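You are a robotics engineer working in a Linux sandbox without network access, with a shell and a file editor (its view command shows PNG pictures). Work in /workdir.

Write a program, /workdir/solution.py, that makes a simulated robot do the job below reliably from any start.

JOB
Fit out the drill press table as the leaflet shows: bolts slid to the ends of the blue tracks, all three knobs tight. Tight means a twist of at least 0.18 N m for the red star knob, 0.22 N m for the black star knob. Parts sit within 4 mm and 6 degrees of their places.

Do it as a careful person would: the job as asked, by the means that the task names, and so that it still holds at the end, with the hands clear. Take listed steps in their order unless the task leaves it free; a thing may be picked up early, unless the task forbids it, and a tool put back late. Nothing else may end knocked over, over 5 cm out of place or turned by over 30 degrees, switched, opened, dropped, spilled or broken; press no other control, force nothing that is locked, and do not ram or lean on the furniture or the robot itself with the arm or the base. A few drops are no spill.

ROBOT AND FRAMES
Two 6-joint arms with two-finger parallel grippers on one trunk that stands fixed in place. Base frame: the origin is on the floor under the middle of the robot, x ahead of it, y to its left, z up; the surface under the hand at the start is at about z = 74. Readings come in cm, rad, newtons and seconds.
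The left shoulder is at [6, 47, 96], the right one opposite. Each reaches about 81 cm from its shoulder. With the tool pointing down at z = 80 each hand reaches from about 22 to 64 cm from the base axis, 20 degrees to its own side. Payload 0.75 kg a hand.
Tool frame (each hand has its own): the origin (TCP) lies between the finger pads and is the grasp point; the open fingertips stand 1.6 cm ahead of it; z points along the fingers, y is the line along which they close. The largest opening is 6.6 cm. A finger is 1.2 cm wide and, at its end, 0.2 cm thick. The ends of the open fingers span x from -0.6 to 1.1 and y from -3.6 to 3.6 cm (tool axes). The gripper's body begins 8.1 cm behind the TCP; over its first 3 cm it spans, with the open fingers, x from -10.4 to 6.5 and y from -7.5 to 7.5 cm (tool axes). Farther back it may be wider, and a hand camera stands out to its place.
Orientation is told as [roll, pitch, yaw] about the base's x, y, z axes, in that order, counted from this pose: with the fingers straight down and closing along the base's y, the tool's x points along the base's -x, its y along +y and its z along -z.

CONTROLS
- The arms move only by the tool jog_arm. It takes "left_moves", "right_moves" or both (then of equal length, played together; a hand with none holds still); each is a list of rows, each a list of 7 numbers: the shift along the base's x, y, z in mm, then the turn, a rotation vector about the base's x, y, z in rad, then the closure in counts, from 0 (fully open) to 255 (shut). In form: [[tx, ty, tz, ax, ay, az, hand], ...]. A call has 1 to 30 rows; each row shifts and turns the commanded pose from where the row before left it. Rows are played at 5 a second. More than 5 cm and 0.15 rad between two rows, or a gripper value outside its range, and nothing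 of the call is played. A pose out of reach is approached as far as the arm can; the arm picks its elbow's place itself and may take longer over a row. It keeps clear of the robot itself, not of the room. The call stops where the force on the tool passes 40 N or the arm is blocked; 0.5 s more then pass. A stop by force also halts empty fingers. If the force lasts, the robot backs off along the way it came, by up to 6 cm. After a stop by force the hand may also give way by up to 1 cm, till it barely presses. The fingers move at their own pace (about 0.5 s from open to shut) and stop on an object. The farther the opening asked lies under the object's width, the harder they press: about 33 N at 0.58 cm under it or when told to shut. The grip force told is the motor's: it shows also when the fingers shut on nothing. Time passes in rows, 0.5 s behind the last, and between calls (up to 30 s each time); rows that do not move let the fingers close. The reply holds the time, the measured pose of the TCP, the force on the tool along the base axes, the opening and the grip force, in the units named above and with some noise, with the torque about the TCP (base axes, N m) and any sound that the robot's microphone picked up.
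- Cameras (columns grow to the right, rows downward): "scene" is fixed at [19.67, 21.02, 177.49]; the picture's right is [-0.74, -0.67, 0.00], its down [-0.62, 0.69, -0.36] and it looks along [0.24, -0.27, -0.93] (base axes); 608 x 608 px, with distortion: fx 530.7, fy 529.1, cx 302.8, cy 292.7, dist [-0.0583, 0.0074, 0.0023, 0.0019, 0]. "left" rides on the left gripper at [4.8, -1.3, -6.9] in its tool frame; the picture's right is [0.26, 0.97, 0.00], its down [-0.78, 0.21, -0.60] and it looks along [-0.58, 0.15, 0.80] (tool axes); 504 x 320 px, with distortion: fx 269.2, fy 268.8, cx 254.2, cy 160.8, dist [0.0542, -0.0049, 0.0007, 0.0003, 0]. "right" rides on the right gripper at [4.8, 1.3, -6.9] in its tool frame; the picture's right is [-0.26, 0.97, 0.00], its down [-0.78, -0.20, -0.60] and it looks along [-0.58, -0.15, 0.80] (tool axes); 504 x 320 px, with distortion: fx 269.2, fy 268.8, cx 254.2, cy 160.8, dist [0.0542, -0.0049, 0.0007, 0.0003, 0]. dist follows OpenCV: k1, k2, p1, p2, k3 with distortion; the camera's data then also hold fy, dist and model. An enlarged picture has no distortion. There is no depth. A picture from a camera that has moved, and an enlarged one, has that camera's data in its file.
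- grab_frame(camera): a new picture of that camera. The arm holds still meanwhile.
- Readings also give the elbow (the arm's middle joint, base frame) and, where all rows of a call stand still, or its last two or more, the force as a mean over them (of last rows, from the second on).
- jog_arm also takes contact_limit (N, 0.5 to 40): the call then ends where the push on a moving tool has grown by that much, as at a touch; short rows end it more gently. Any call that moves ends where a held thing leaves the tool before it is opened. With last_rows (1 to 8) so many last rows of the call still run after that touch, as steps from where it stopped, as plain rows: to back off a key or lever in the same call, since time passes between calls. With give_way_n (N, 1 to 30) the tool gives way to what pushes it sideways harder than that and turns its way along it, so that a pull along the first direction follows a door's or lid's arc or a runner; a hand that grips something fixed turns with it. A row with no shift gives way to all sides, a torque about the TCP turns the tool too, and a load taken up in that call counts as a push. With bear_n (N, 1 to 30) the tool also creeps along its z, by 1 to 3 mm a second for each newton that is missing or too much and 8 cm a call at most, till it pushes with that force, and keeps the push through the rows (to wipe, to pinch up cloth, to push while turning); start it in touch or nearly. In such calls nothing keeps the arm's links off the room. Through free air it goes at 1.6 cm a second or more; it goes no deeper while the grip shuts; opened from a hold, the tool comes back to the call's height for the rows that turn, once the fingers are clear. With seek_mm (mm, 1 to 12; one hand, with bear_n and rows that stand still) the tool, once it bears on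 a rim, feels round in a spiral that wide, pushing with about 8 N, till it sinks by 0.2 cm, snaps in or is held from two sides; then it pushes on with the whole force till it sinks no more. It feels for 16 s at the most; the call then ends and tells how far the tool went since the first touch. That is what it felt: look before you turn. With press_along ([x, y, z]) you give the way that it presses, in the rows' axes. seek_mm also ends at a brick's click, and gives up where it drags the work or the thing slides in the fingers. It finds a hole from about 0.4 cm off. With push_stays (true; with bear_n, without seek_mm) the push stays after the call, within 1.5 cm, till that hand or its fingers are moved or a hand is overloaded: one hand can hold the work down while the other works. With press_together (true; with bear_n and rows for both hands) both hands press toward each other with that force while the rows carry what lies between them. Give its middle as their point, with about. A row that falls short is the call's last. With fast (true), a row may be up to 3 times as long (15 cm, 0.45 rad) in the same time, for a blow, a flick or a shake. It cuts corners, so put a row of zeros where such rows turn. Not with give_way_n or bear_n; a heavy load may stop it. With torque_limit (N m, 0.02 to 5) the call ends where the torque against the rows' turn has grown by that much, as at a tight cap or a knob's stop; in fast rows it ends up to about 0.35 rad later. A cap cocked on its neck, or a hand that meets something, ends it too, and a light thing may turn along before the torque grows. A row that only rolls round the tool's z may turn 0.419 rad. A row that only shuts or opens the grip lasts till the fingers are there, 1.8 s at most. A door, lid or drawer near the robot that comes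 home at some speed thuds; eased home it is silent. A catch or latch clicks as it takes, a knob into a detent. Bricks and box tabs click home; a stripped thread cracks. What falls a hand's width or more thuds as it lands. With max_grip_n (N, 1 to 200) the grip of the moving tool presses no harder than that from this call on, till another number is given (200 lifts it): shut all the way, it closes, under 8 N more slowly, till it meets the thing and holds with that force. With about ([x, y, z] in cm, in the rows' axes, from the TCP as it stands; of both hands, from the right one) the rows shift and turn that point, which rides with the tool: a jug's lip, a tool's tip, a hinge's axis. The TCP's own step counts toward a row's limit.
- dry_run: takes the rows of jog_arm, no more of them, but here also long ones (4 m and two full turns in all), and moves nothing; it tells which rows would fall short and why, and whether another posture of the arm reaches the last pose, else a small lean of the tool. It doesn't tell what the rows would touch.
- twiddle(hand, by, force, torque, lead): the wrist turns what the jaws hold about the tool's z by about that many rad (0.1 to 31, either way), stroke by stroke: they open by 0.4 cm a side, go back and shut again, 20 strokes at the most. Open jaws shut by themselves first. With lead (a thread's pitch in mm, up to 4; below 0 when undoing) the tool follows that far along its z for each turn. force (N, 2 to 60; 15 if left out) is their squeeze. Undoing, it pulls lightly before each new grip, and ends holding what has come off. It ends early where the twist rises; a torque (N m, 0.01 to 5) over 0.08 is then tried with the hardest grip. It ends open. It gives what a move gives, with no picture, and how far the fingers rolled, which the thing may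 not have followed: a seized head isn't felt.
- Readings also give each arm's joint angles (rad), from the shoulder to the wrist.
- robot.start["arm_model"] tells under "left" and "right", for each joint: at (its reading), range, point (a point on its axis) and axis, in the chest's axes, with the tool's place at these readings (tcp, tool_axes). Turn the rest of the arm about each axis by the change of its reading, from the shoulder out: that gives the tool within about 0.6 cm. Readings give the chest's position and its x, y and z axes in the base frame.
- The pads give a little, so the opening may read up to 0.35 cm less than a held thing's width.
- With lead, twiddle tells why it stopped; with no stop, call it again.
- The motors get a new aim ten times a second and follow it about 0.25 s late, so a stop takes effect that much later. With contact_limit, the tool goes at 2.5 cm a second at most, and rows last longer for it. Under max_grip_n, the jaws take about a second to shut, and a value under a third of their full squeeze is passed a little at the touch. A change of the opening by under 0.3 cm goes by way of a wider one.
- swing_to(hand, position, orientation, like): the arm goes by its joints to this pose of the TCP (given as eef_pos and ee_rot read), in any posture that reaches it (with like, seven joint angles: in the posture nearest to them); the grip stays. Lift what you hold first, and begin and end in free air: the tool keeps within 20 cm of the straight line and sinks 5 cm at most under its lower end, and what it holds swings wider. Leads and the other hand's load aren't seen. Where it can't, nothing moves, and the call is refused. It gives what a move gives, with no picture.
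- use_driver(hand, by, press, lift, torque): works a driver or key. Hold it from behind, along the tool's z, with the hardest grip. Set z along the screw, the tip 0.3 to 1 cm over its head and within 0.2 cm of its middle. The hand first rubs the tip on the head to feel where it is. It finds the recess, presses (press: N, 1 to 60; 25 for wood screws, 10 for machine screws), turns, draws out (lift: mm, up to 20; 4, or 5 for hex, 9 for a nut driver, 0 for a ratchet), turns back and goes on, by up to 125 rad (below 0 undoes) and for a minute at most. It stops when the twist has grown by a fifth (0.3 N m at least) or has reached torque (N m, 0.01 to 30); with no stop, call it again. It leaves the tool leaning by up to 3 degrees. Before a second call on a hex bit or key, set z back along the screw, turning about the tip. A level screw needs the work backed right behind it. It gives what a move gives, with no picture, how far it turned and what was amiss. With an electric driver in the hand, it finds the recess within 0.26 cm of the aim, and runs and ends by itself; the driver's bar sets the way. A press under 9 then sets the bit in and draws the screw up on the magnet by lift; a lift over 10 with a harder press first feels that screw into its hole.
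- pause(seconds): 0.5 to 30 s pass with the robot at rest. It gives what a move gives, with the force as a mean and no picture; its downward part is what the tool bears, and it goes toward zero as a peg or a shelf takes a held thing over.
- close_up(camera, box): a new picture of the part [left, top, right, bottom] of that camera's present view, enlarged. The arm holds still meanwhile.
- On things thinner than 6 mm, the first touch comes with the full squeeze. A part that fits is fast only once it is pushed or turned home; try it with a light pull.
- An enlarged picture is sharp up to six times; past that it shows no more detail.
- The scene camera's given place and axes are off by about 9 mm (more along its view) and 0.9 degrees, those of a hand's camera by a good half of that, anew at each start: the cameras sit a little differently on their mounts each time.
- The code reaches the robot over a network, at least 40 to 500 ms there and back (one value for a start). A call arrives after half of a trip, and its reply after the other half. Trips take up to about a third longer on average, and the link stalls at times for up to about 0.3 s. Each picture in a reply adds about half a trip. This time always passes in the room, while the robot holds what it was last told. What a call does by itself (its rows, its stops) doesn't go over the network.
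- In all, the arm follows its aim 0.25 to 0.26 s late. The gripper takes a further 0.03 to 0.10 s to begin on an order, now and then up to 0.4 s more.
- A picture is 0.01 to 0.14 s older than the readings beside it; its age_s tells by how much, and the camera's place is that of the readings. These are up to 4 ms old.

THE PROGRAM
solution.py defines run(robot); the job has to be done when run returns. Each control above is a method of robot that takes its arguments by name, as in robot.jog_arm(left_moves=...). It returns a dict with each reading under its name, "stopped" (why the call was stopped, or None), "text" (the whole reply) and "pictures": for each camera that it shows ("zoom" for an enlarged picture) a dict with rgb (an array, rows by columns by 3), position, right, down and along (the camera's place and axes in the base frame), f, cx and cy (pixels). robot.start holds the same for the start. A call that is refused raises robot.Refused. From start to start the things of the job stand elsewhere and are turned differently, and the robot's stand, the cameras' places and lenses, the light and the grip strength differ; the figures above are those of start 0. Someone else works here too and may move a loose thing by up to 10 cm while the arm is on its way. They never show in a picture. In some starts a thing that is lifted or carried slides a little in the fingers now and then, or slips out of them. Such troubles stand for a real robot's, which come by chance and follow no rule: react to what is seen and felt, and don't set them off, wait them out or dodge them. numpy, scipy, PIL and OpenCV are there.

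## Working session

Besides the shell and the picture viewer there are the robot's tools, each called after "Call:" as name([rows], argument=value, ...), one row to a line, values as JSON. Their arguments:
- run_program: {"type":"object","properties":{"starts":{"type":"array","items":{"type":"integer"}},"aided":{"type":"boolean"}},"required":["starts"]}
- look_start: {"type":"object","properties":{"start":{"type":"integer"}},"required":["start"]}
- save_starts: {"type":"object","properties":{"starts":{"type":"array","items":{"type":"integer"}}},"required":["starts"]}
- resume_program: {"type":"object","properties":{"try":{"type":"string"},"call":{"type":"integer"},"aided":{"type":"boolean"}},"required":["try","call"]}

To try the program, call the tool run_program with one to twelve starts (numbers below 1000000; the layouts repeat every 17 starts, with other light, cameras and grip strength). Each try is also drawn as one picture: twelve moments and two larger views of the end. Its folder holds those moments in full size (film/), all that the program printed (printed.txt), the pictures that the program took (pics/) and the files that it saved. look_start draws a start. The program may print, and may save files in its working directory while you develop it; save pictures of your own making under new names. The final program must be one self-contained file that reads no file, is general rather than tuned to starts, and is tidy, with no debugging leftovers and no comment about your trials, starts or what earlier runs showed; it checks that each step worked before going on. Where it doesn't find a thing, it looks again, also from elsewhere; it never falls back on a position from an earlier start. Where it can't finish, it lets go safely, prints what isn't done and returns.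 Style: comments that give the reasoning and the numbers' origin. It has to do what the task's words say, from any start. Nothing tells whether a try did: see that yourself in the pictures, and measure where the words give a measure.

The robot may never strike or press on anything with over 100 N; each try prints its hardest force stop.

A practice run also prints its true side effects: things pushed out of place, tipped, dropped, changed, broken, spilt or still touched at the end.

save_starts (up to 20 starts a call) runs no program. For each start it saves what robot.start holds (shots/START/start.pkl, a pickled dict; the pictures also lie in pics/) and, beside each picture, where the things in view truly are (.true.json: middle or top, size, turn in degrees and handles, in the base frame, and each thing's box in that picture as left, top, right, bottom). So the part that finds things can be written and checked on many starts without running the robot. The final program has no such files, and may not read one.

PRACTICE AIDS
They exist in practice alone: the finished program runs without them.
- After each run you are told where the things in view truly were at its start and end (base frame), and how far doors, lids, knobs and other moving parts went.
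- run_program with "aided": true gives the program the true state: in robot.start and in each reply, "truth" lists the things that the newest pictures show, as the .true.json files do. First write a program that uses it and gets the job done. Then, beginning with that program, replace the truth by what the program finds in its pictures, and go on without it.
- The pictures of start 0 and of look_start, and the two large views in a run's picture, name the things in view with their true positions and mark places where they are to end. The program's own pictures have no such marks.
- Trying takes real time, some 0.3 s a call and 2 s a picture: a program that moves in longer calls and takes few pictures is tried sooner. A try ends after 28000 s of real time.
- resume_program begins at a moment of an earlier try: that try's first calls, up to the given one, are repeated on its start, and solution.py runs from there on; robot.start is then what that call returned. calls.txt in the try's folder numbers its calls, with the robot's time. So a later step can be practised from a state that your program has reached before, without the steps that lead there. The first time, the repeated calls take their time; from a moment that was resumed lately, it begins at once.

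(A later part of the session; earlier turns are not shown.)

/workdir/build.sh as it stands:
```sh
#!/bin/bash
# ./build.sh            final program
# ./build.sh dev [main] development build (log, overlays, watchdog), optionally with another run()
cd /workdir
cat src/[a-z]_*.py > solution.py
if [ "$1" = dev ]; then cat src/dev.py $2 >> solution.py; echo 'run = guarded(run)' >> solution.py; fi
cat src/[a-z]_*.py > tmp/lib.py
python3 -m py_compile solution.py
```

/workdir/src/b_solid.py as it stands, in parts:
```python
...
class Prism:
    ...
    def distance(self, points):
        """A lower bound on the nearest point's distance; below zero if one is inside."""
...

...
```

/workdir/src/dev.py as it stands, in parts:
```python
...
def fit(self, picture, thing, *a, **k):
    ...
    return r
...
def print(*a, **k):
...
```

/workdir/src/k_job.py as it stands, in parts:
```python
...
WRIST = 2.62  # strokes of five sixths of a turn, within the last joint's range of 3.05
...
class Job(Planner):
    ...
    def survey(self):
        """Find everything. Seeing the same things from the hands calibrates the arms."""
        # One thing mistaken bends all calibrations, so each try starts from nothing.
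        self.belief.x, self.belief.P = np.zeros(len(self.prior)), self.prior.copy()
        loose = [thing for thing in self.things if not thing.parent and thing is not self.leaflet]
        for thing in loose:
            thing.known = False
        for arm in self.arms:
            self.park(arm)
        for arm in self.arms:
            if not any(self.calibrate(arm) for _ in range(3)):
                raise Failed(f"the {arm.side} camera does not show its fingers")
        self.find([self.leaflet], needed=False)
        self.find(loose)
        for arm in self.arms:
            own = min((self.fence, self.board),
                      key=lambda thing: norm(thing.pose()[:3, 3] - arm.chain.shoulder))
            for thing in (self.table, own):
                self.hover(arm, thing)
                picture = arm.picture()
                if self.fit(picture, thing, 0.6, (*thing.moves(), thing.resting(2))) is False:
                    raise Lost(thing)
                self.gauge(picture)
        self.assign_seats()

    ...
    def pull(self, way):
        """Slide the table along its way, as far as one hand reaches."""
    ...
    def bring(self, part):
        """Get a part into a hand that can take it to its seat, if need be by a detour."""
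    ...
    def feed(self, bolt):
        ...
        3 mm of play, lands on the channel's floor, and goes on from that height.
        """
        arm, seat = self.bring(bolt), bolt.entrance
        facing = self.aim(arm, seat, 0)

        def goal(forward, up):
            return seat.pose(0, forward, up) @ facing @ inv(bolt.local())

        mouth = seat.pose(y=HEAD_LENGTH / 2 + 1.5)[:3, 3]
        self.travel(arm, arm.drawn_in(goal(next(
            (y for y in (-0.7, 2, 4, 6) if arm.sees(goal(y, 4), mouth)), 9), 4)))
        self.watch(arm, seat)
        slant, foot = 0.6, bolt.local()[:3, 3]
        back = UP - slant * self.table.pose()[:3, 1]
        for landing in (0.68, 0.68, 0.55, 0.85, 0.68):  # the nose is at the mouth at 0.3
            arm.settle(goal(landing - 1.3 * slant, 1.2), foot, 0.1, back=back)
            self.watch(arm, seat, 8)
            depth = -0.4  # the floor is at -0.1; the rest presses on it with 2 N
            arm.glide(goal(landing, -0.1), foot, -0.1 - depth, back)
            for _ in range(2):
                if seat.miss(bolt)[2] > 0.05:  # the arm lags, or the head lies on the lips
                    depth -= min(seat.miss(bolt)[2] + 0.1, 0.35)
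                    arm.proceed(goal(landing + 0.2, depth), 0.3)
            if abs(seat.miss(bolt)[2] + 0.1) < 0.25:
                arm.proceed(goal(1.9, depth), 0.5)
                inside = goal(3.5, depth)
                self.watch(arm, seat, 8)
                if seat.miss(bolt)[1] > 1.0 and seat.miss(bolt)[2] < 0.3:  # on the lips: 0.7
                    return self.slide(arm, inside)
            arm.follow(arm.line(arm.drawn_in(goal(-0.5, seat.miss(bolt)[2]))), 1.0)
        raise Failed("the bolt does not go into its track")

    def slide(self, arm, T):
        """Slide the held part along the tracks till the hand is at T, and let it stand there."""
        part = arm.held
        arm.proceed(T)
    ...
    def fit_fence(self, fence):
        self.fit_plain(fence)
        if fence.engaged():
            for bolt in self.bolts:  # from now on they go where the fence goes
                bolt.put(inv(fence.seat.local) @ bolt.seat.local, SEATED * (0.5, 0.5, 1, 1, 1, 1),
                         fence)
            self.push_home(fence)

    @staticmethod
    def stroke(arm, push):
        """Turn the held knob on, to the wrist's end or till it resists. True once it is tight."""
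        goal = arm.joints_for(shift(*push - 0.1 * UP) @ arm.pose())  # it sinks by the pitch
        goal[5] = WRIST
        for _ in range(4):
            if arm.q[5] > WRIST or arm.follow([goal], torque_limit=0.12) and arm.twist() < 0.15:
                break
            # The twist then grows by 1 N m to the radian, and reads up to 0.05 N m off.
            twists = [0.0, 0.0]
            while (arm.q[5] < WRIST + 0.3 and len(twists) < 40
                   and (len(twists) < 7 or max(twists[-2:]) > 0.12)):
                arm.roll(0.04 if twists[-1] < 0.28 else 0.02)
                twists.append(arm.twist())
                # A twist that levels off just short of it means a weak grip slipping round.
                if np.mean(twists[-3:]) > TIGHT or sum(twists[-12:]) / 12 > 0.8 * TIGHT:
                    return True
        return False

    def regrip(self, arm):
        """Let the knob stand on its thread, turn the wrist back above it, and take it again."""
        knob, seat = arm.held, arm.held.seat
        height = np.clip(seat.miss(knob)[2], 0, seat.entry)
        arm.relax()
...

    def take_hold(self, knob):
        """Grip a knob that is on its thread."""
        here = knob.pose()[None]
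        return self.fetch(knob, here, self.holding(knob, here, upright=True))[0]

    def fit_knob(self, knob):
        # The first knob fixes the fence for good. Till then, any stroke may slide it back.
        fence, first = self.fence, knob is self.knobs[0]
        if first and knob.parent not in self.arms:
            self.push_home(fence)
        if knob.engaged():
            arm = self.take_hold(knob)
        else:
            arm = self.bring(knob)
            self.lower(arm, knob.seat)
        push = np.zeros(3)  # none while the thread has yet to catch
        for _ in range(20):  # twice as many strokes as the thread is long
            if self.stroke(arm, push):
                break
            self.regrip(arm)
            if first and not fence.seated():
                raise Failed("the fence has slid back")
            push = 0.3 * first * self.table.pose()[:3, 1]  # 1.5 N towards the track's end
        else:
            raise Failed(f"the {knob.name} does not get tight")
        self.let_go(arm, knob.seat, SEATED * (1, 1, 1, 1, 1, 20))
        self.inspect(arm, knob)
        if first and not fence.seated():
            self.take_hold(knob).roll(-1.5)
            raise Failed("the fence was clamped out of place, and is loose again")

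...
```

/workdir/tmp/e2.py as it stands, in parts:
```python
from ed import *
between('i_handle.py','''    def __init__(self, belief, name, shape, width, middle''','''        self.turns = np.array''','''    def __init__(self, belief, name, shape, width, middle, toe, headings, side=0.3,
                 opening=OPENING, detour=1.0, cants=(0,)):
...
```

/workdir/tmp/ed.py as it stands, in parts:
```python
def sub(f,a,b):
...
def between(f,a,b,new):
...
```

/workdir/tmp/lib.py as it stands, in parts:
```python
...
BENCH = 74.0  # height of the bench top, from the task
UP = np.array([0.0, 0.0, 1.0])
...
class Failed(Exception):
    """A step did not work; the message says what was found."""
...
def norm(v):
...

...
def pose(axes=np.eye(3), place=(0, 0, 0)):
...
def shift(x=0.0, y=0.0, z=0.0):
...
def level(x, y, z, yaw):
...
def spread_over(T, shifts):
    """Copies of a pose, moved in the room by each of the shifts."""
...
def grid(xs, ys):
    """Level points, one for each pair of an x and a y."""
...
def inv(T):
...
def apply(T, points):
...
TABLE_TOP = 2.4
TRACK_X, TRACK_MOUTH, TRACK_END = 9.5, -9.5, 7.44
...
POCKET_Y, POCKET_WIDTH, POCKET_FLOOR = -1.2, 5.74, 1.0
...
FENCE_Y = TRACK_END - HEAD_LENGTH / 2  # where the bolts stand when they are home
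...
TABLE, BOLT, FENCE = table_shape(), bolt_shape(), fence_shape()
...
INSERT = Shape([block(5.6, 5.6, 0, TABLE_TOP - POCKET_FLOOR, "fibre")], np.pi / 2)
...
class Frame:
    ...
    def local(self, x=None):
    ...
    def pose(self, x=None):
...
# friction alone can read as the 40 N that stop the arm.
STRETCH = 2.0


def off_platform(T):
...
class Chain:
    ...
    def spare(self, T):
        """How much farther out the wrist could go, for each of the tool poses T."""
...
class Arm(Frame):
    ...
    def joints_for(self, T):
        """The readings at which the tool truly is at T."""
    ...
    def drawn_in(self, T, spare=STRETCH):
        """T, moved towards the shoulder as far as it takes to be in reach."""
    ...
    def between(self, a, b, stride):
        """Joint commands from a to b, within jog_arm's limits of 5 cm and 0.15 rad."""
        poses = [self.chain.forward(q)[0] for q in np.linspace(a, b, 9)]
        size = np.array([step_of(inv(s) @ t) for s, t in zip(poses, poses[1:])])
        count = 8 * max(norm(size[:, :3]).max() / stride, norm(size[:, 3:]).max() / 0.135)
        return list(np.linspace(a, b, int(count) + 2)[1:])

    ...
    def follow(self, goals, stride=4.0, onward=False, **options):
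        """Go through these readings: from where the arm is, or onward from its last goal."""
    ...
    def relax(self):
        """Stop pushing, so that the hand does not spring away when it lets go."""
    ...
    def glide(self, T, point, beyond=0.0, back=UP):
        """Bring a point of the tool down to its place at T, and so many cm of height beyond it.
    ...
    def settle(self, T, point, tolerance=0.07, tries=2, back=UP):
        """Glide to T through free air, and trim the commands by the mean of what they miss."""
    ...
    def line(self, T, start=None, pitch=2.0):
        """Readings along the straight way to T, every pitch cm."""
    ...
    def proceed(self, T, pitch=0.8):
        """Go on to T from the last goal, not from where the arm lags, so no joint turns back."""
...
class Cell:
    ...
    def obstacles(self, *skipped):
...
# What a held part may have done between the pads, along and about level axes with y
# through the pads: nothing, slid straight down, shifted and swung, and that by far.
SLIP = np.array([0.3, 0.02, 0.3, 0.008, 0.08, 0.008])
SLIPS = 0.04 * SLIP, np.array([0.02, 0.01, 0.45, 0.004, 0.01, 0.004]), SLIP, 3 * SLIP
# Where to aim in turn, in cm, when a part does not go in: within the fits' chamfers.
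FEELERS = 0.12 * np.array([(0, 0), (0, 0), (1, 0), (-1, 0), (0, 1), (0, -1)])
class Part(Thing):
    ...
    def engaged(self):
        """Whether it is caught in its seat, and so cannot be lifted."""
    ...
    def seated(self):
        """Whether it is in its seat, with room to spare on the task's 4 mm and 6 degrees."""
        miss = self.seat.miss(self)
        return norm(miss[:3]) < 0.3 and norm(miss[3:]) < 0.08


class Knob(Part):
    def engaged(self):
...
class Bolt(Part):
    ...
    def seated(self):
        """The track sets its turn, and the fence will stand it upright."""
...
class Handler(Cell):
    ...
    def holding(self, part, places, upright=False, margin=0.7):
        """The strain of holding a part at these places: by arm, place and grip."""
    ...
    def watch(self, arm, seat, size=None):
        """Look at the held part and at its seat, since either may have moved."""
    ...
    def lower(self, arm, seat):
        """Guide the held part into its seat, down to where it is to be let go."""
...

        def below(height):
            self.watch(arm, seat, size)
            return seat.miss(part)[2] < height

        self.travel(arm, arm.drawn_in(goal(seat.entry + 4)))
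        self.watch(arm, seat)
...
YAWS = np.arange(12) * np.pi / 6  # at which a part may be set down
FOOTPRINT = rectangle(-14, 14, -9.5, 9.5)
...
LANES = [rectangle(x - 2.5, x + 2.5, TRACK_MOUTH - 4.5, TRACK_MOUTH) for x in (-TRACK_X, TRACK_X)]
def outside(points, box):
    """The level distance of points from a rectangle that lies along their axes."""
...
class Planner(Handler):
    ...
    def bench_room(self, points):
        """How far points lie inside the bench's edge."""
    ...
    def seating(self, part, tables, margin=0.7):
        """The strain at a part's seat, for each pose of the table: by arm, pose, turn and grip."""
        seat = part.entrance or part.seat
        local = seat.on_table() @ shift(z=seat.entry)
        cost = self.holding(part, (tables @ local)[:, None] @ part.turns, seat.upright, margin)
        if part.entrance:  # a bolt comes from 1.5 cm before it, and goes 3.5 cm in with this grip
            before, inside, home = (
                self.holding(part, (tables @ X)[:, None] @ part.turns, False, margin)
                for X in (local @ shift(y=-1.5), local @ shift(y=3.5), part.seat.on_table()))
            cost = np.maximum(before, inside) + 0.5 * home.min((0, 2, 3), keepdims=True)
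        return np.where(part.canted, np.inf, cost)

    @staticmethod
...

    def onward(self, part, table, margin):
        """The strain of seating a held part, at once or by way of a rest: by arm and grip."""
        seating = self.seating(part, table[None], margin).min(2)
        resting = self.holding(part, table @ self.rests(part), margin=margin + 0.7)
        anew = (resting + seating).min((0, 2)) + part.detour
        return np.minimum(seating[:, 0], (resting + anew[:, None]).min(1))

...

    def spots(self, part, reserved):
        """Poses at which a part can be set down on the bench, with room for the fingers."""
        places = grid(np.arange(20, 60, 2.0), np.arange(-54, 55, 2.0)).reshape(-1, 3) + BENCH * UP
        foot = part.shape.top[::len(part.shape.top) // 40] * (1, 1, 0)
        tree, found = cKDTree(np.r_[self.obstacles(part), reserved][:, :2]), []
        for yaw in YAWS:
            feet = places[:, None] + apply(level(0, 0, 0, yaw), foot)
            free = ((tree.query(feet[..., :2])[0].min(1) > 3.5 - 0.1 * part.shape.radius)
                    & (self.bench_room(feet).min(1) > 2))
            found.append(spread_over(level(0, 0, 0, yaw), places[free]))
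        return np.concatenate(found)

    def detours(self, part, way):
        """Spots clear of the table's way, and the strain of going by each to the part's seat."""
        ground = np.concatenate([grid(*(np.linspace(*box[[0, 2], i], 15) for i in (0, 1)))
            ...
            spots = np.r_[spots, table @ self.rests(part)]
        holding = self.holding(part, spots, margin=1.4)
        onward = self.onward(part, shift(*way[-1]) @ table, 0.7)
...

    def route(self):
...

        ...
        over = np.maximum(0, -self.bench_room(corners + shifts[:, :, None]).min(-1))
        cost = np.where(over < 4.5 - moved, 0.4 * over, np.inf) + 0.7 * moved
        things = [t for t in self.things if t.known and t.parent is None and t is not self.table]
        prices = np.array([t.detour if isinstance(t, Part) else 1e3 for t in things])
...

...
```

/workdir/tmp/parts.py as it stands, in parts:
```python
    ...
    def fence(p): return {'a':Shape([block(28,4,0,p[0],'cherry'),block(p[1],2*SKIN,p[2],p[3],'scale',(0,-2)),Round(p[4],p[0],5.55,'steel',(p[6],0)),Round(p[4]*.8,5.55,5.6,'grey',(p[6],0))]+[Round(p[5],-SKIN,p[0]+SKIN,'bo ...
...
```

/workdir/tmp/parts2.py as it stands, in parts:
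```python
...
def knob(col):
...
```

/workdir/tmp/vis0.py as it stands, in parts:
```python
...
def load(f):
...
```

View /workdir/tmp/m.jpg

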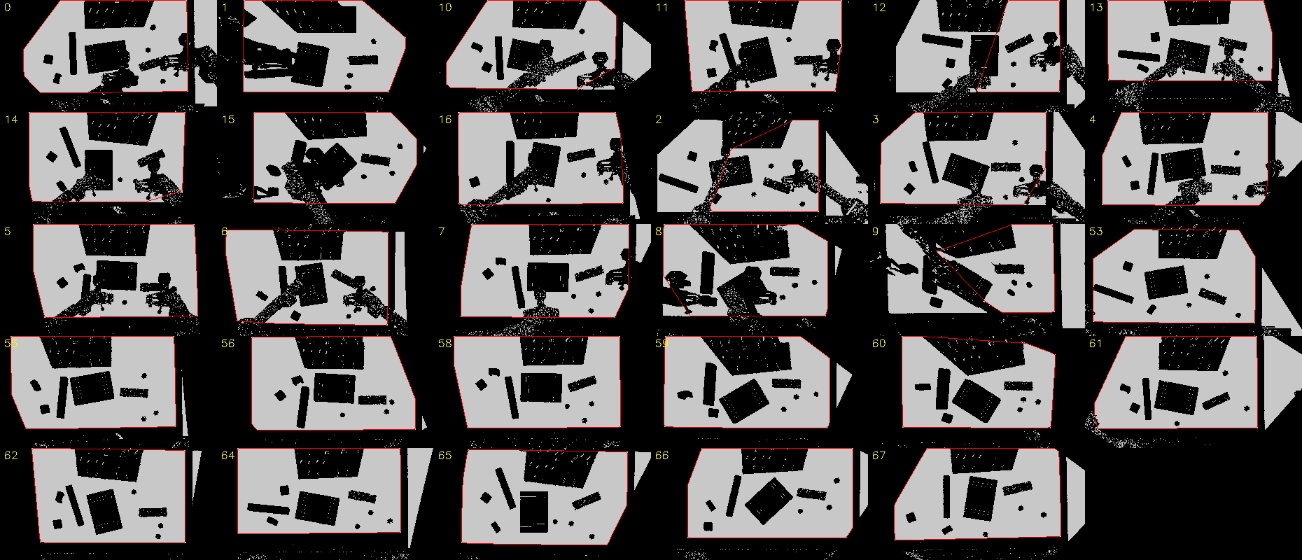

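```bash
cd /workdir && cat tmp/ed.py && cat > tmp/e1.py <<'E'
from ed import *
# ---- feed
between('k_job','        slant, foot = 0.6, bolt.local()[:3, 3]\n','        raise Failed("the bolt does not go into its track")','''        slant, foot = 0.6, bolt.local()[:3, 3]
        back = UP - slant * self.table.pose()[:3, 1]
        # The nose is at the mouth at 0.3 forward, and the floor at -0.1 up.
        for landing, press in ((0.68, 0.1), (0.68, 0), (0.55, 0.2), (0.85, -0.1), (0.68, 0.1)):
            arm.settle(goal(landing - 1.3 * slant, 1.2), foot, 0.1, back=back)
            self.watch(arm, seat, 8)
            depth = -0.4  # this presses on the floor with 2 N
            arm.glide(goal(landing, -0.1), foot, -0.1 - depth, back)
            if seat.miss(bolt)[2] > 0.08:  # the arm lags, or the head lies on the lips
                depth -= min(seat.miss(bolt)[2] + 0.1, 0.4)
                arm.proceed(goal(landing + 0.2, depth), 0.3)
            landed = seat.miss(bolt)[2]
            if abs(landed + 0.1) < 0.25:
                # A shoulder that turns back takes the push off by its friction. One that
                # goes on sinking does not, and the nose would stick and swing the bolt round.
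                if arm.joints_for(goal(1.9, landed))[1] > arm.q[1]:
                    arm.relax()
                    depth = landed - press
                deep = goal(3.5, depth)
                if enters(goal(1.9, depth), 1.1, 0.1) and enters(deep, 2.4, 0.17):
                    return self.slide(arm, deep)
            arm.follow(arm.line(arm.drawn_in(goal(-0.5, max(0, seat.miss(bolt)[2])))), 1.0)
''')
sub('k_job','''        mouth = seat.pose(y=HEAD''','''        def enters(T, least, tilt):
            """Go on to T. Whether the head has then come so far in, upright and under the lips."""
            arm.proceed(T, 0.5)
            with contextlib.suppress(Failed):
                self.watch(arm, seat, 8)
                miss = seat.miss(bolt)
                return miss[1] > least and abs(miss[2]) < 0.35 and norm(miss[3:5]) < tilt

        mouth = seat.pose(y=HEAD''')
sub('i_handle','''# through the pads: nothing, slid straight down, shifted and swung, and that by far.
SLIP = np.array([0.3, 0.02, 0.3, 0.008, 0.08, 0.008])
SLIPS = 0.04 * SLIP, np.array([0.02, 0.01, 0.45, 0.004, 0.01, 0.004]), SLIP, 3 * SLIP
''','''# through the pads: nothing, slid straight down, shifted a little, swung, and all that by far.
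SLIPS = np.array([[0.012, 0.001, 0.012, 0.0003, 0.003, 0.0003],
                  [0.02, 0.01, 0.45, 0.004, 0.01, 0.004],
                  [0.3, 0.02, 0.3, 0.008, 0.08, 0.008],
                  [0.05, 0.01, 0.05, 0.004, 0.25, 0.004],
                  [0.9, 0.06, 0.9, 0.024, 0.24, 0.024]])
''')
sub('j_plan','''            cost = np.maximum(before, inside) + 0.5 * home.min((0, 2, 3), keepdims=True)
''','''            cost = np.maximum(before, inside) + 0.5 * home.min((0, 2, 3), keepdims=True)
            cost += 0.25 * part.grips[:, 0, 1] ** 2  # pads across the track let it swing back
''')
# ---- spots and rests
sub('f_arm','''STRETCH = 2.0
''','''STRETCH = 2.0
PLATFORM = 19.5  # things keep ahead of this x: the robot's platform shows to end at 18
''')
between('j_plan','''    @staticmethod
    def rests(part):''','    def onward(','''    @staticmethod
    def rests(part, table):
        """Poses on the top of a table at which a part can change hands or grips.

        They lie on the wood between tracks and pocket, and on the insert once that is in.
        """
        bolts = grid((-TRACK_X, TRACK_X), (FENCE_Y,))[:, 0] + (TABLE_TOP + 0.1) * UP
        middle = part.shape.top[norm(part.shape.top[:, :2]) < 5]  # the fence's ends may overhang
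        rests = [level(x, y, TABLE_TOP, yaw) for x in (-12.2, -6.6, 0, 6.6, 12.2)
                 for y in (-6.6, POCKET_Y) if x or y < POCKET_Y or part.shape not in (BOLT, INSERT)
                 for yaw in YAWS]
        return table @ [T for T in rests if outside(apply(T, middle), FOOTPRINT).max() < 1
                        and part.shape.hull.distance(apply(inv(T), bolts)) > 2
                        and apply(table @ T, part.shape.hull.corners)[:, 0].min() > PLATFORM]

''')
sub('j_plan','table @ self.rests(part), margin','self.rests(part, table), margin')
between('j_plan','    def spots(self, part, reserved):','        holding = self.holding(part, spots','''    def spots(self, part, way):
        """Poses at which a part can be set down, with room for the fingers and the table's way."""
        ground = np.concatenate([grid(*(np.linspace(*box[[0, 2], i], 15) for i in (0, 1)))
                                 for box in (FOOTPRINT, *LANES)]).reshape(-1, 3)
        table, points = self.table.pose(), self.obstacles(part)
        stops = np.r_[way, self.STRIDE * np.rint(way / self.STRIDE)]  # also as route sees them
        swept = cKDTree((apply(table, ground) + stops[:, None]).reshape(-1, 3)[:, :2])
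        taken, room = cKDTree(points[:, :2]), 3.5 - 0.1 * part.shape.radius
        places = grid(np.arange(20, 60, 2.0), np.arange(-54, 55, 2.0)).reshape(-1, 3) + BENCH * UP
        foot, found = part.shape.top[::len(part.shape.top) // 40] * (1, 1, 0), []
        for yaw in YAWS:
            feet = places[:, None] + apply(level(0, 0, 0, yaw), foot)
            free = ((taken.query(feet[..., :2])[0].min(1) > room)
                    & (swept.query(feet[..., :2])[0].min(1) > (3.7 if way.any() else room))
                    & (self.bench_room(feet).min(1) > 2))
            found += list(spread_over(level(0, 0, 0, yaw), places[free]))
        if not way.any():  # on a table that is to move, it would be in the pulling hand's way
            others = self.obstacles(part, self.table, self.insert)
            found += [T for T in self.rests(part, table)
                      if part.shape.hull.distance(apply(inv(T), others)) > 0.8]
        return np.array(found).reshape(-1, 4, 4)

    def detours(self, part, way):
        """Spots for a part, and the strain of going by each of them to its seat."""
        table, spots = self.table.pose(), self.spots(part, way)
''')
sub('j_plan','''        cost = np.where(over < 4.5 - moved, 0.4 * over, np.inf) + 0.7 * moved
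''','''        over = np.maximum(over, 4.5 + PLATFORM - corners[:, 0].min() - shifts[..., 0])
        cost = np.where(over < 4.5 - moved, 0.4 * over, np.inf) + 0.7 * moved
''')
# ---- slower at full stretch
sub('f_arm','''        count = 8 * max(norm(size[:, :3]).max() / stride''','''        # Nearly stretched, the elbow has to hurry, and its drag would read as a blow.
        stride = min(stride, max(1.2, 1.5 * self.chain.spare(np.array(poses)).min() - 2))
        count = 8 * max(norm(size[:, :3]).max() / stride''')
sub('k_job','if self.fit(picture, thing, 0.6, (','if self.fit(picture, thing, 0.5, (')
sub('i_handle','''        miss = self.seat.miss(self)
        return norm(miss[:3]) < 0.3 and norm(miss[3:]) < 0.08
''','''        miss = self.seat.miss(self)  # a small part's tilt shows only to 2.5 mm at its rim
        return norm(miss[:3]) < 0.3 and norm(miss[3:]) < max(0.08, 0.25 / self.shape.radius)
''')
# ---- knob: centred, and caught
sub('i_handle','''        def below(height):
            self.watch(arm, seat, size)
            return seat.miss(part)[2] < height
''','''        def below(height):
            self.watch(arm, seat, size)
            miss = seat.miss(part)  # a knob that is 2 mm off skates on its thread's end
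            return miss[2] < height and (not seat.upright or norm(miss[:2]) < 0.2)
''')
sub('k_job','''    def take_hold(self, knob):''','''    def start_thread(self, knob):
        """Set a knob on its thread and turn it, till it withstands a light pull."""
        arm, seat = self.bring(knob), knob.seat
        for _ in range(4):
            self.lower(arm, seat)
            self.stroke(arm, -0.2 * UP)
            down = arm.pose()
            arm.follow(arm.line(shift(z=1.0) @ down), 0.5)  # 5 N, too little to tip the table
            self.watch(arm, seat, 2 * knob.shape.radius + 4)
            miss = seat.miss(knob)  # the bolt rises by its 2 mm of play
            if miss[2] < seat.entry + 0.3 and norm(miss[:2]) < 0.33:
                arm.follow(arm.line(down), 0.5)
                return arm
        raise Failed(f"the {knob.name} does not catch its thread")

    def take_hold(self, knob):''')
between('k_job','''        if knob.engaged():
            arm = self.take_hold(knob)''','''        else:
            raise Failed(f"the {knob.name} does not get tight")''','''        arm = self.take_hold(knob) if knob.engaged() else self.start_thread(knob)
        for _ in range(20):  # twice as many strokes as the thread is long
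            if arm.q[5] > WRIST - 0.5:
                self.regrip(arm)
            if first and not fence.seated():
                raise Failed("the fence has slid back")
            if self.stroke(arm, 0.3 * first * self.table.pose()[:3, 1]):  # 1.5 N, homeward
                break
''')
E
PYTHONPATH=tmp python3 tmp/e1.py && grep -n "def feed" -A62 src/k_job.py | tail -40; sed -n 1,155p src/b_solid.py | grep -n "class Shape" -A32
```

```text
def sub(f,a,b):
    s=open('/workdir/src/'+f).read(); assert a in s,(f,a[:70]); open('/workdir/src/'+f,'w').write(s.replace(a,b,1))
def between(f,a,b,new):
    s=open('/workdir/src/'+f).read(); i=s.index(a); j=s.index(b,i+1) if b else len(s); open('/workdir/src/'+f,'w').write(s[:i]+new+s[j:])
107:class Shape:
108-    """Solids less cuts. It looks the same after a turn by its period."""
109-
110-    def __init__(self, solids, period=2 * np.pi):
111-        self.solids, self.period = solids, period
112-        corners = np.concatenate([s.corners for s in solids if not s.cut])
113-        self.low, self.high = corners.min(0), corners.max(0)
114-        self.hull = Prism(rectangle(self.low[0], self.high[0], self.low[1], self.high[1]),
115-                          self.low[2], self.high[2], "bench")
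116-        self.radius = norm(corners[:, :2]).max()
117-        self.top = self.from_above(min(0.8, self.radius / 5), 0)[0]
118-
119-    def from_above(self, pitch, border):
120-        """Points on the top surface, their paints, and the points of the border around."""
121-        axes = [np.linspace(a - border + 0.01, b + border - 0.01,
122-                            int((b - a + 2 * border) / pitch) + 2)
123-                for a, b in zip(self.low[:2], self.high[:2])]
124-        points = grid(*axes).reshape(-1, 3)
125-        depth, paint, _ = self.cast(1e4 * UP, points / 1e4 - UP)
126-        hit = depth < FAR
127-        points[hit, 2] = 1e4 - depth[hit]
128-        return points[hit], paint[hit], points[~hit]
129-
130-    def cast(self, eye, rays):
131-        """The depth, paint and normal that each ray meets first."""
132-        depth, paint = np.full(len(rays), FAR), np.zeros(len(rays), int)
133-        normal = np.tile(UP, (len(rays), 1))
134-        enter, leave = self.hull.span(eye, rays)[:2]
135-        near = np.flatnonzero((enter <= leave) & (leave > 0))
136-        if not len(near):
137-            return depth, paint, normal
138-        spans = [(s, s.span(eye, rays[near])) for s in self.solids]
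139-        cuts = [(s.paint, span) for s, span in spans if s.cut]Traceback (most recent call last):
  File "/workdir/tmp/e1.py", line 3, in <module>
    between('k_job','        slant, foot = 0.6, bolt.local()[:3, 3]\n','        raise Failed("the bolt does not go into its track")','''        slant, foot = 0.6, bolt.local()[:3, 3]
    ~~~~~~~^^^^^^^^^^^^^^^^^^^^^^^^^^^^^^^^^^^^^^^^^^^^^^^^^^^^^^^^^^^^^^^^^^^^^^^^^^^^^^^^^^^^^^^^^^^^^^^^^^^^^^^^^^^^^^^^^^^^^^^^^^^^^^^^^^^^^^^^^^^^^^^^^^^^^^^^^^^^^^^^^^^^^^^^^^^
            back = UP - slant * self.table.pose()[:3, 1]
            ^^^^^^^^^^^^^^^^^^^^^^^^^^^^^^^^^^^^^^^^^^^^
    ...<19 lines>...
                arm.follow(arm.line(arm.drawn_in(goal(-0.5, max(0, seat.miss(bolt)[2])))), 1.0)
                ^^^^^^^^^^^^^^^^^^^^^^^^^^^^^^^^^^^^^^^^^^^^^^^^^^^^^^^^^^^^^^^^^^^^^^^^^^^^^^^
    ''')
    ^^^^
  File "/workdir/tmp/ed.py", line 4, in between
    s=open('/workdir/src/'+f).read(); i=s.index(a); j=s.index(b,i+1) if b else len(s); open('/workdir/src/'+f,'w').write(s[:i]+new+s[j:])
      ~~~~^^^^^^^^^^^^^^^^^^^
FileNotFoundError: [Errno 2] No such file or directory: '/workdir/src/k_job'
```

```bash
cd /workdir && python3 - <<'E'
import pickle,glob,numpy as np
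for run in sorted(glob.glob('runs/018_*')):
    L=pickle.load(open(run+'/log.pkl','rb')); out=[]
    for s in ('left','right'):
        tot=0; prev=None; last=0
        for i,(n,k,d) in enumerate(L):
            if s+'_finger_gap' not in d: continue
            q=d[s+'_joint angles'][6]; g=d[s+'_finger_gap']
            if prev is not None and ('torque_limit' in k and s+'_moves' in k or tot and len(k.get(s+'_moves',[]))==3 and g<4 and abs(q-prev)<0.1):
                if not tot: first=q-prev
                tot+=q-prev; last=i; gg=g
            if tot and (i-last>15 or i>=len(L)-2): out.append('%s g%.1f first %.0f total %.0f'%(s[0],gg,np.degrees(first),np.degrees(tot))); tot=0
            prev=q
    print(run[-2:],out)
E
```

```text
53 ['l g3.6 first -133 total -2201', 'l g0.0 first -161 total -161', 'l g3.5 first -138 total -2028', 'l g2.6 first -130 total -2197']
55 ['l g3.6 first -188 total -188', 'r g3.5 first 129 total 2224']
56 []
58 []
59 ['l g3.5 first -150 total -2199', 'r g3.6 first 158 total 2215', 'r g2.6 first 147 total 2197']
60 ['l g3.5 first -129 total -2212', 'l g2.6 first -135 total -2205', 'r g3.6 first 143 total 2212']
61 ['l g3.6 first -158 total -2225', 'l g2.6 first -168 total -2194', 'r g3.5 first 162 total 2218']
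62 ['r g3.5 first 120 total 1327', 'r g3.5 first 127 total 890', 'r g3.5 first 129 total 2216', 'r g2.6 first 118 total 2211']
64 ['r g3.6 first 127 total 2227', 'r g3.6 first 114 total 2212', 'r g2.6 first 178 total 178']
65 ['r g3.5 first 171 total 2218', 'r g3.6 first 154 total 2196', 'r g2.6 first 161 total 2198']
66 []
67 ['r g3.5 first 166 total 2210', 'r g3.5 first 146 total 2209', 'r g2.6 first 152 total 2197']
```

```bash
cd /workdir && sed -i "s#/src/'+f)#/src/'+f.replace('.py','')+'.py')#g; s#/src/'+f,#/src/'+f.replace('.py','')+'.py',#g" tmp/ed.py && cat >> tmp/e1.py <<'E'
sub('j_plan','''        over = np.maximum(over, 4.5 + PLATFORM - corners[:, 0].min() - shifts[..., 0])
        cost = np.where(over < 4.5 - moved, 0.4 * over, np.inf) + 0.7 * moved
''','''        cost = np.where(over < 4.5 - moved, 0.4 * over, np.inf) + 0.7 * moved
        cost[corners[:, 0].min() + shifts[..., 0] < PLATFORM - 1 + moved] = np.inf
''')
between('k_job','''            self.watch(arm, seat, 2 * knob.shape.radius + 4)
            miss''','''        raise Failed(f"the {knob.name} does not catch''','''            try:
                self.watch(arm, seat, 2 * knob.shape.radius + 4)
                miss = seat.miss(knob)
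            finally:
                arm.follow(arm.line(down), 0.5)
            if miss[2] < seat.entry + 0.3 and norm(miss[:2]) < 0.33:  # a bolt has 2 mm of play
                return arm
''')
E
PYTHONPATH=tmp python3 tmp/e1.py && cat tmp/mockall.sh tmp/teleall.sh && ./build.sh dev && sed -n 1,200p tmp/mock.py | cut -c1-220
```

```text
cd /workdir/tmp/w; L=${@:-$(seq 0 16)}
echo $L | tr ' ' '\n' | OMP_NUM_THREADS=1 xargs -P2 -I{} sh -c 'timeout 250 python3 ../mockrun.py {} > m{}.txt 2>&1'
for n in $L; do echo "$n: aside: $(grep '] set_aside' m$n.txt | awk '{print $5}' | tr '\n' ' ') pulls $(grep -c ' pull ' m$n.txt) leans $(grep '] grasp' m$n.txt | sed 's/.*grasp \(.\)[a-z]* \(..\).*lean \([0-9]*\).*/\1\2\3/' | tr '\n' ' ') $(grep 'Giving\|Error' m$n.txt | tail -1) $(tail -1 m$n.txt | cut -d' ' -f1,2)"; done
cd /workdir; export OMP_NUM_THREADS=1; (python3 tmp/tele.py 0 2 4 6 8 10 12 14 16 > tmp/w/ta.txt 2>&1 & python3 tmp/tele.py 1 3 5 7 9 11 13 15 > tmp/w/tb.txt 2>&1; wait); sort -n tmp/w/ta.txt tmp/w/tb.txt
"""Kinematic mock robot: checks row limits and reach, no physics. Pictures are the start's."""
import pickle,json,numpy as np,sys
sys.path.insert(0,'/workdir/tmp')
from lib import Chain,pose,squared,turn,turn_of,norm,inv,JOINTS,SAG,FRICTION,DOWN,TICK,Rotation,Picture
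class Mock:
    class Refused(Exception): pass
    def __init__(s,n):
        s.start=pickle.load(open('/workdir/shots/%d/start.pkl'%n,'rb'))
        s.truth=json.load(open('/workdir/shots/%d/pics/000_scene.true.json'%n))['things']; s.start['truth']=s.truth
        ch=pose(squared(s.start['chest axes']),s.start['chest position']); s.t=0; s.calls=0
        s.a={}
        for k in ('left','right'):
            c=Chain(s.start['arm_model'][k],ch); q=c.signs*np.array(s.start[k+'_joint angles'])[JOINTS]
            s.a[k]=dict(c=c,q=q,T=c.forward(q+SAG)[0],g=0,m=inv(c.forward(q)[0])@Picture(s.start['pictures'][k],None).read)
    def reply(s):
        s.calls+=1
        if s.calls>20000: raise KeyboardInterrupt('too many calls')
        r=dict(t=s.t,stopped=None,text='',truth=s.truth)
        for k,a in s.a.items():
            q=np.round(a['q']/TICK)*TICK; T=a['c'].forward(q)[0]
            r[k+'_eef_pos']=T[:3,3]; r[k+'_ee_rot']=Rotation.from_matrix(T[:3,:3]@DOWN).as_euler('xyz'); r[k+'_finger_gap']=6.6*(1-a['g']/255)
            r[k+'_force']=[0,0,0]; r[k+'_torque']=[0,0,0]; r[k+'_gripper_force']=0; r[k+'_joint angles']=list(np.insert(a['c'].signs*q,2,0))
        return r
    def jog_arm(s,left_moves=None,right_moves=None,**kw):
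        for k,rows in (('left',left_moves),('right',right_moves)):
            if not rows: continue
            a=s.a[k]; assert 1<=len(rows)<=30
            for r in rows:
                assert np.isfinite(r).all() and norm(np.array(r[:3]))<=50 and norm(np.array(r[3:6]))<=(0.41 if norm(np.cross(r[3:6],a['T'][:3,2]))<0.002 else 0.15) and 0<=r[6]<=255,r
                a['T']=pose(turn(r[3:6])@a['T'][:3,:3],a['T'][:3,3]+np.array(r[:3])/10); a['g']=r[6]
                c=a['c'].inverse(a['T']); assert norm(a['c'].forward(c)[0][:3,3]-a['T'][:3,3])<0.3,('out of reach',k,a['T'][:3,3])
                a['q']=np.clip(a['q'],c-SAG*1.2-FRICTION*.9,c-SAG*1.2+FRICTION*.9); s.t+=0.2
                assert a['c'].forward(a['q'])[0][2,3]>73.5,'in the bench'
        s.t+=0.7; return s.reply()
    def pic(s,k):
        p=dict(s.start['pictures'][k])
        if k in s.a:
            a=s.a[k]; T=a['c'].forward(np.round(a['q']/TICK)*TICK)[0]@a['m']; p.update(right=T[:3,0],down=T[:3,1],along=T[:3,2],position=T[:3,3])
        s.t+=0.2; s.calls+=1; return p
    def grab_frame(s,camera): return dict(text='',pictures={camera:s.pic(camera)})
    def close_up(s,camera,box): return dict(text='',pictures={'zoom':s.pic(camera)})
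    def swing_to(s,hand,position,orientation,like=None):
        a=s.a[hand]; a['T']=pose(Rotation.from_euler('xyz',orientation).as_matrix()@DOWN,position); a['q']=a['c'].inverse(a['T']); return s.reply()
    def pause(s,seconds): s.t+=seconds; return s.reply()
    def twiddle(s,hand,**kw): s.a[hand]['g']=0; return s.reply()
```

```bash
cd /workdir && cat tmp/mockrun.py | cut -c1-200; cat tmp/tele.py | cut -c1-200
```

```text
"""Kinematic run of the whole job with perception stubbed by the truth."""
import sys,os; os.environ['MOCK']='1'; sys.path[:0]=['/workdir','/workdir/tmp']
import numpy as np, solution as S, mock
from lay import truth
def main(n,quiet=False):
    tr=truth(n); R=mock.Mock(n)
    def find(j,things,needed=True):
        for a in j.arms: j.park(a)
        if j.outline is None:
            o=S.Survey(S.Picture(R.start['pictures']['scene'],j.camera)).bench(); j.outline=S.apply(S.inv(j.camera.pose()),np.c_[S.rectangle(min(27,np.sort(o[:,0])[1]),88,-60,70),np.full(4,74)])
        k=0
        for t in things:
            if t.name=='leaflet': t.put(S.level(67,2,74,-np.pi/2),np.zeros(6)); continue
            key={'table':'press table','black knob':'black','red knob':'red star','fence':'cherry fence'}.get(t.name,t.name)
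            g=[x for x in tr if key in x['name']]; x=g[k if key=='black' else 0]; k+=key=='black'
            t.put(S.level(*x['centre'][:2],74,np.radians(x['yaw'])),np.zeros(6))
    S.Cell.find=find; S.Cell.fit=lambda j,p,t,*a,**k:(setattr(t,'doubted',False),True)[1]; S.Picture.cover=lambda *a:None
    g=S.Arm.grip
    def grip(a,gap):
        import inspect
        f=inspect.currentframe().f_back
        g(a,f.f_locals['part'].width if gap==0 and 'part' in f.f_locals else gap)
    S.Arm.grip=grip
    def twist(a):
        k=a.held; k.n=getattr(k,'n',0)+1; return 0.5 if k.n>8 else 0.03
    S.Arm.twist=twist
    m=S.Seat.miss
    def miss(seat,part):
        r=m(seat,part)
        if seat is part.entrance: r[2]=max(r[2],-0.1)
        return r
    S.Seat.miss=miss
    S.run(R)
if __name__=='__main__': main(int(sys.argv[1]))
"""Teleporting run of the plan: python3 tele.py layouts... ; env P=seed moves one thing by up to 10 cm on its first approach"""
import sys,os,time; sys.path[:0]=['/workdir/tmp']
import numpy as np, lib as S
from pl import make
log=[]; rng=None; victim=None
def place(arm,T): arm.q=arm.joints_for(T)
def nudge(j,part):
    global victim
    t=(part.supports() or [part])[-1]
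    if t is not victim or not isinstance(t,S.Thing): return False
    victim=None; P=t.pose(); pts=np.concatenate([S.apply(o.pose(),o.shape.top) for o in j.things if o.known and o is not t and t not in o.supports()]); pts=pts[pts[:,2]<82]; tree=S.cKDTree(pts[:,:2])
    for _ in range(200):
        a=rng.uniform(0,6.28); d=rng.uniform(4,10); Q=S.shift(d*np.cos(a),d*np.sin(a),0)@P@S.level(0,0,0,rng.uniform(-.3,.3)); f=S.apply(Q,t.shape.top)
        if tree.query(f[:,:2])[0].min()>2 and j.bench_room(f).min()>0: t.put(Q,np.zeros(6)); log.append('MOVED-%s(%.0f,%.0f)'%(t.name[:3],*Q[:2,3])); return True
    return False
def grasp(j,arm,part):
    if nudge(j,part): return False
    g=part.grips[part.grip]; place(arm,part.pose()@g); arm.held=part; part.origin=S.Seat(part.parent,part.local()); part.put(S.inv(arm.pose())@part.pose(),np.zeros(6),arm)
    log.append('%s%s%.0f%s'%(arm.side[0],part.name[:2],np.degrees(np.arccos(-g[2,2])),'c'*int(part.canted[part.grip]))); return True
def lower(j,arm,seat):
    f=j.aim(arm,seat,seat.entry); place(arm,seat.pose()@f@S.inv(arm.held.local()))
    if seat is not arm.held.seat: log[-1]+='>T' if seat.host else '>B'
def pull(j,way):
    table=j.table; places=S.spread_over(table.pose(),way); worst=np.maximum.accumulate(j.holding(table,places),1)
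    if np.isinf(worst[:,:3].min((0,2))).any():
        if nudge(j,table): return
        arm=j.nearest(table); pl=S.apply(table.pose(),(0,S.POCKET_Y,S.POCKET_FLOOR+.3))
        st=arm.chain.strain(np.array([S.pointing(pl,arm.bearing(pl),l)@S.shift(*-S.TIP_ENDS.mean(0)) for l in S.LEANS]))
        if np.isinf(st.min()): raise S.Failed('table out of reach')
        log.append('HOOK%.0f'%np.degrees(S.LEANS[st.argmin()])); table.put(S.shift(*way[:7][-1])@table.pose(),np.zeros(6)); return
    arm,last=j.fetch(table,places,worst-0.3*np.arange(len(way))[:,None]); arm.held=None
    T=table.pose(); table.put(places[last] if S.norm((T-places[0])[:3,3])<1.5 else T,np.zeros(6)); log[-1]+='(%.0f,%.0f)'%tuple(table.pose()[:2,3])
def feed(j,bolt):
    arm=j.bring(bolt); f=j.aim(arm,bolt.entrance,0); place(arm,bolt.entrance.pose()@f@S.inv(bolt.local())); j.slide(arm,bolt.entrance.pose(0,3.5,0)@f@S.inv(bolt.local()))
J=S.Job; J.grasp=grasp; J.lower=lower; J.pull=pull; J.feed=feed; J.inspect=lambda *a:None; J.stroke=lambda *a:True
S.Arm.proceed=lambda a,T,*k:place(a,T); S.Arm.grip=S.Arm.relax=S.Arm.follow=lambda *a,**k:True; S.Arm.line=lambda *a:None
def main(n,seed):
    global rng,victim
    log.clear(); t=time.time(); j=make(n); victim=None
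    if seed: rng=np.random.default_rng(seed*100+n); victim=[j.table,j.board,j.fence,j.insert,j.block,*j.knobs][rng.integers(8)]
    try:
        j.place_table()
        for p in j.parts: j.fit_part(p)
    except S.Failed as e: log.append('FAILED %s'%e)
    print(n,' '.join(log),'%.0fs'%(time.time()-t),flush=True)
for n in sys.argv[1:]: main(int(n),int(os.environ.get('P',0)))
```

```bash
cd /workdir && sed -i 's/^J=S.Job; /J=S.Job; J.start_thread=lambda j,k:(lambda a:(j.lower(a,k.seat),a)[1])(j.bring(k)); J.regrip=lambda *a:None; /' tmp/tele.py && bash tmp/mockall.sh 5 7 15 14 2>&1 | cut -c1-250; grep -h "Trying" tmp/w/m{5,7,14,15}.txt | sort | uniq -c
```

```text
5: aside: knob knob block  pulls 1 leans rre0 rta18 rbo10 lbo0 rbo0 rbo0 lin10 lfe25 rwa18 rwa0 rbl0 lbl0 lbl0 rbl0 rbl0 lst10 rst0 rre0 rre0   end; pictures
7: aside: knob knob block  pulls 1 leans rre0 rta18 rbo10 lbo0 rbo0 rbo0 lin10 lfe25 rwa25 rwa0 rbl0 rbl0 rbl0 lbl0 lbl0 lst11 rst0 rre0 rre0   end; pictures
15: aside: knob bel bel knob block  pulls 1 leans rre0 rta0 rbo0 rbo0 rbo0 rbo0 lin10 rin0 lfe18 rfe0 rwa0 rwa0 rbl10 rbl0 rbl0 rbl0 rbl0 lst0 rst10 rre0 rre1   end; pictures
14: aside: knob knob bel block  pulls 1 leans rbl0 rre0 lta0 rbo31 rbo18 rbo10 rbo0 lin18 lfe18 rfe0 rwa0 rwa0 rbl0 rbl0 rbl0 lst0 rst0 rre0 rre0   end; pictures
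      7 Trying again: the black knob does not catch its thread.
      4 Trying again: the red knob does not catch its thread.
```

```bash
cd /workdir && cat > tmp/e2.py <<'E'
from ed import *
between('k_job','''            try:
                self.watch(arm, seat, 2 * knob''','''        raise Failed(f"the {knob.name} does not catch''','''            with contextlib.suppress(Failed):  # then the readings alone tell if it has risen
                self.watch(arm, seat, 2 * knob.shape.radius + 4)
            miss = seat.miss(knob)
            if miss[2] < seat.entry + 0.3 and norm(miss[:2]) < 0.33:  # a bolt has 2 mm of play
                arm.follow(arm.line(down), 0.5)
                return arm
''')
E
PYTHONPATH=tmp python3 tmp/e2.py && sed -i 's/^        if seat is part.entrance: r\[2\]=max(r\[2\],-0.1)/&\n        if sys._getframe(1).f_code.co_name=="start_thread" and sys._getframe(1).f_locals["_"]: r[2]=0.6/' tmp/mockrun.py && ./build.sh dev && bash tmp/mockall.sh 2 9 | cut -c1-250;  grep -h "Trying" tmp/w/m{2,9}.txt; cp tmp/lib.py tmp/lib_keep.py; (timeout 1500 bash tmp/teleall.sh > tmp/tele.txt 2>&1 &)
```

```text
2: aside: block knob knob knob  pulls 1 leans lst0 lbl0 lta0 lbo18 lbo0 lbo25 lbo0 lin0 lfe0 lwa36 rwa0 lbl0 rbl18 lbl0 lst0 rre0 lre0   end; pictures
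9: aside: bel bel bel knob knob  pulls 1 leans lin0 rta25 rbo10 lbo18 lbo10 rbo0 rbo0 lin0 lfe0 rwa0 lwa10 rwa0 rbl0 lbl0 rbl0 lst0 rre0 lre0   end; pictures
```

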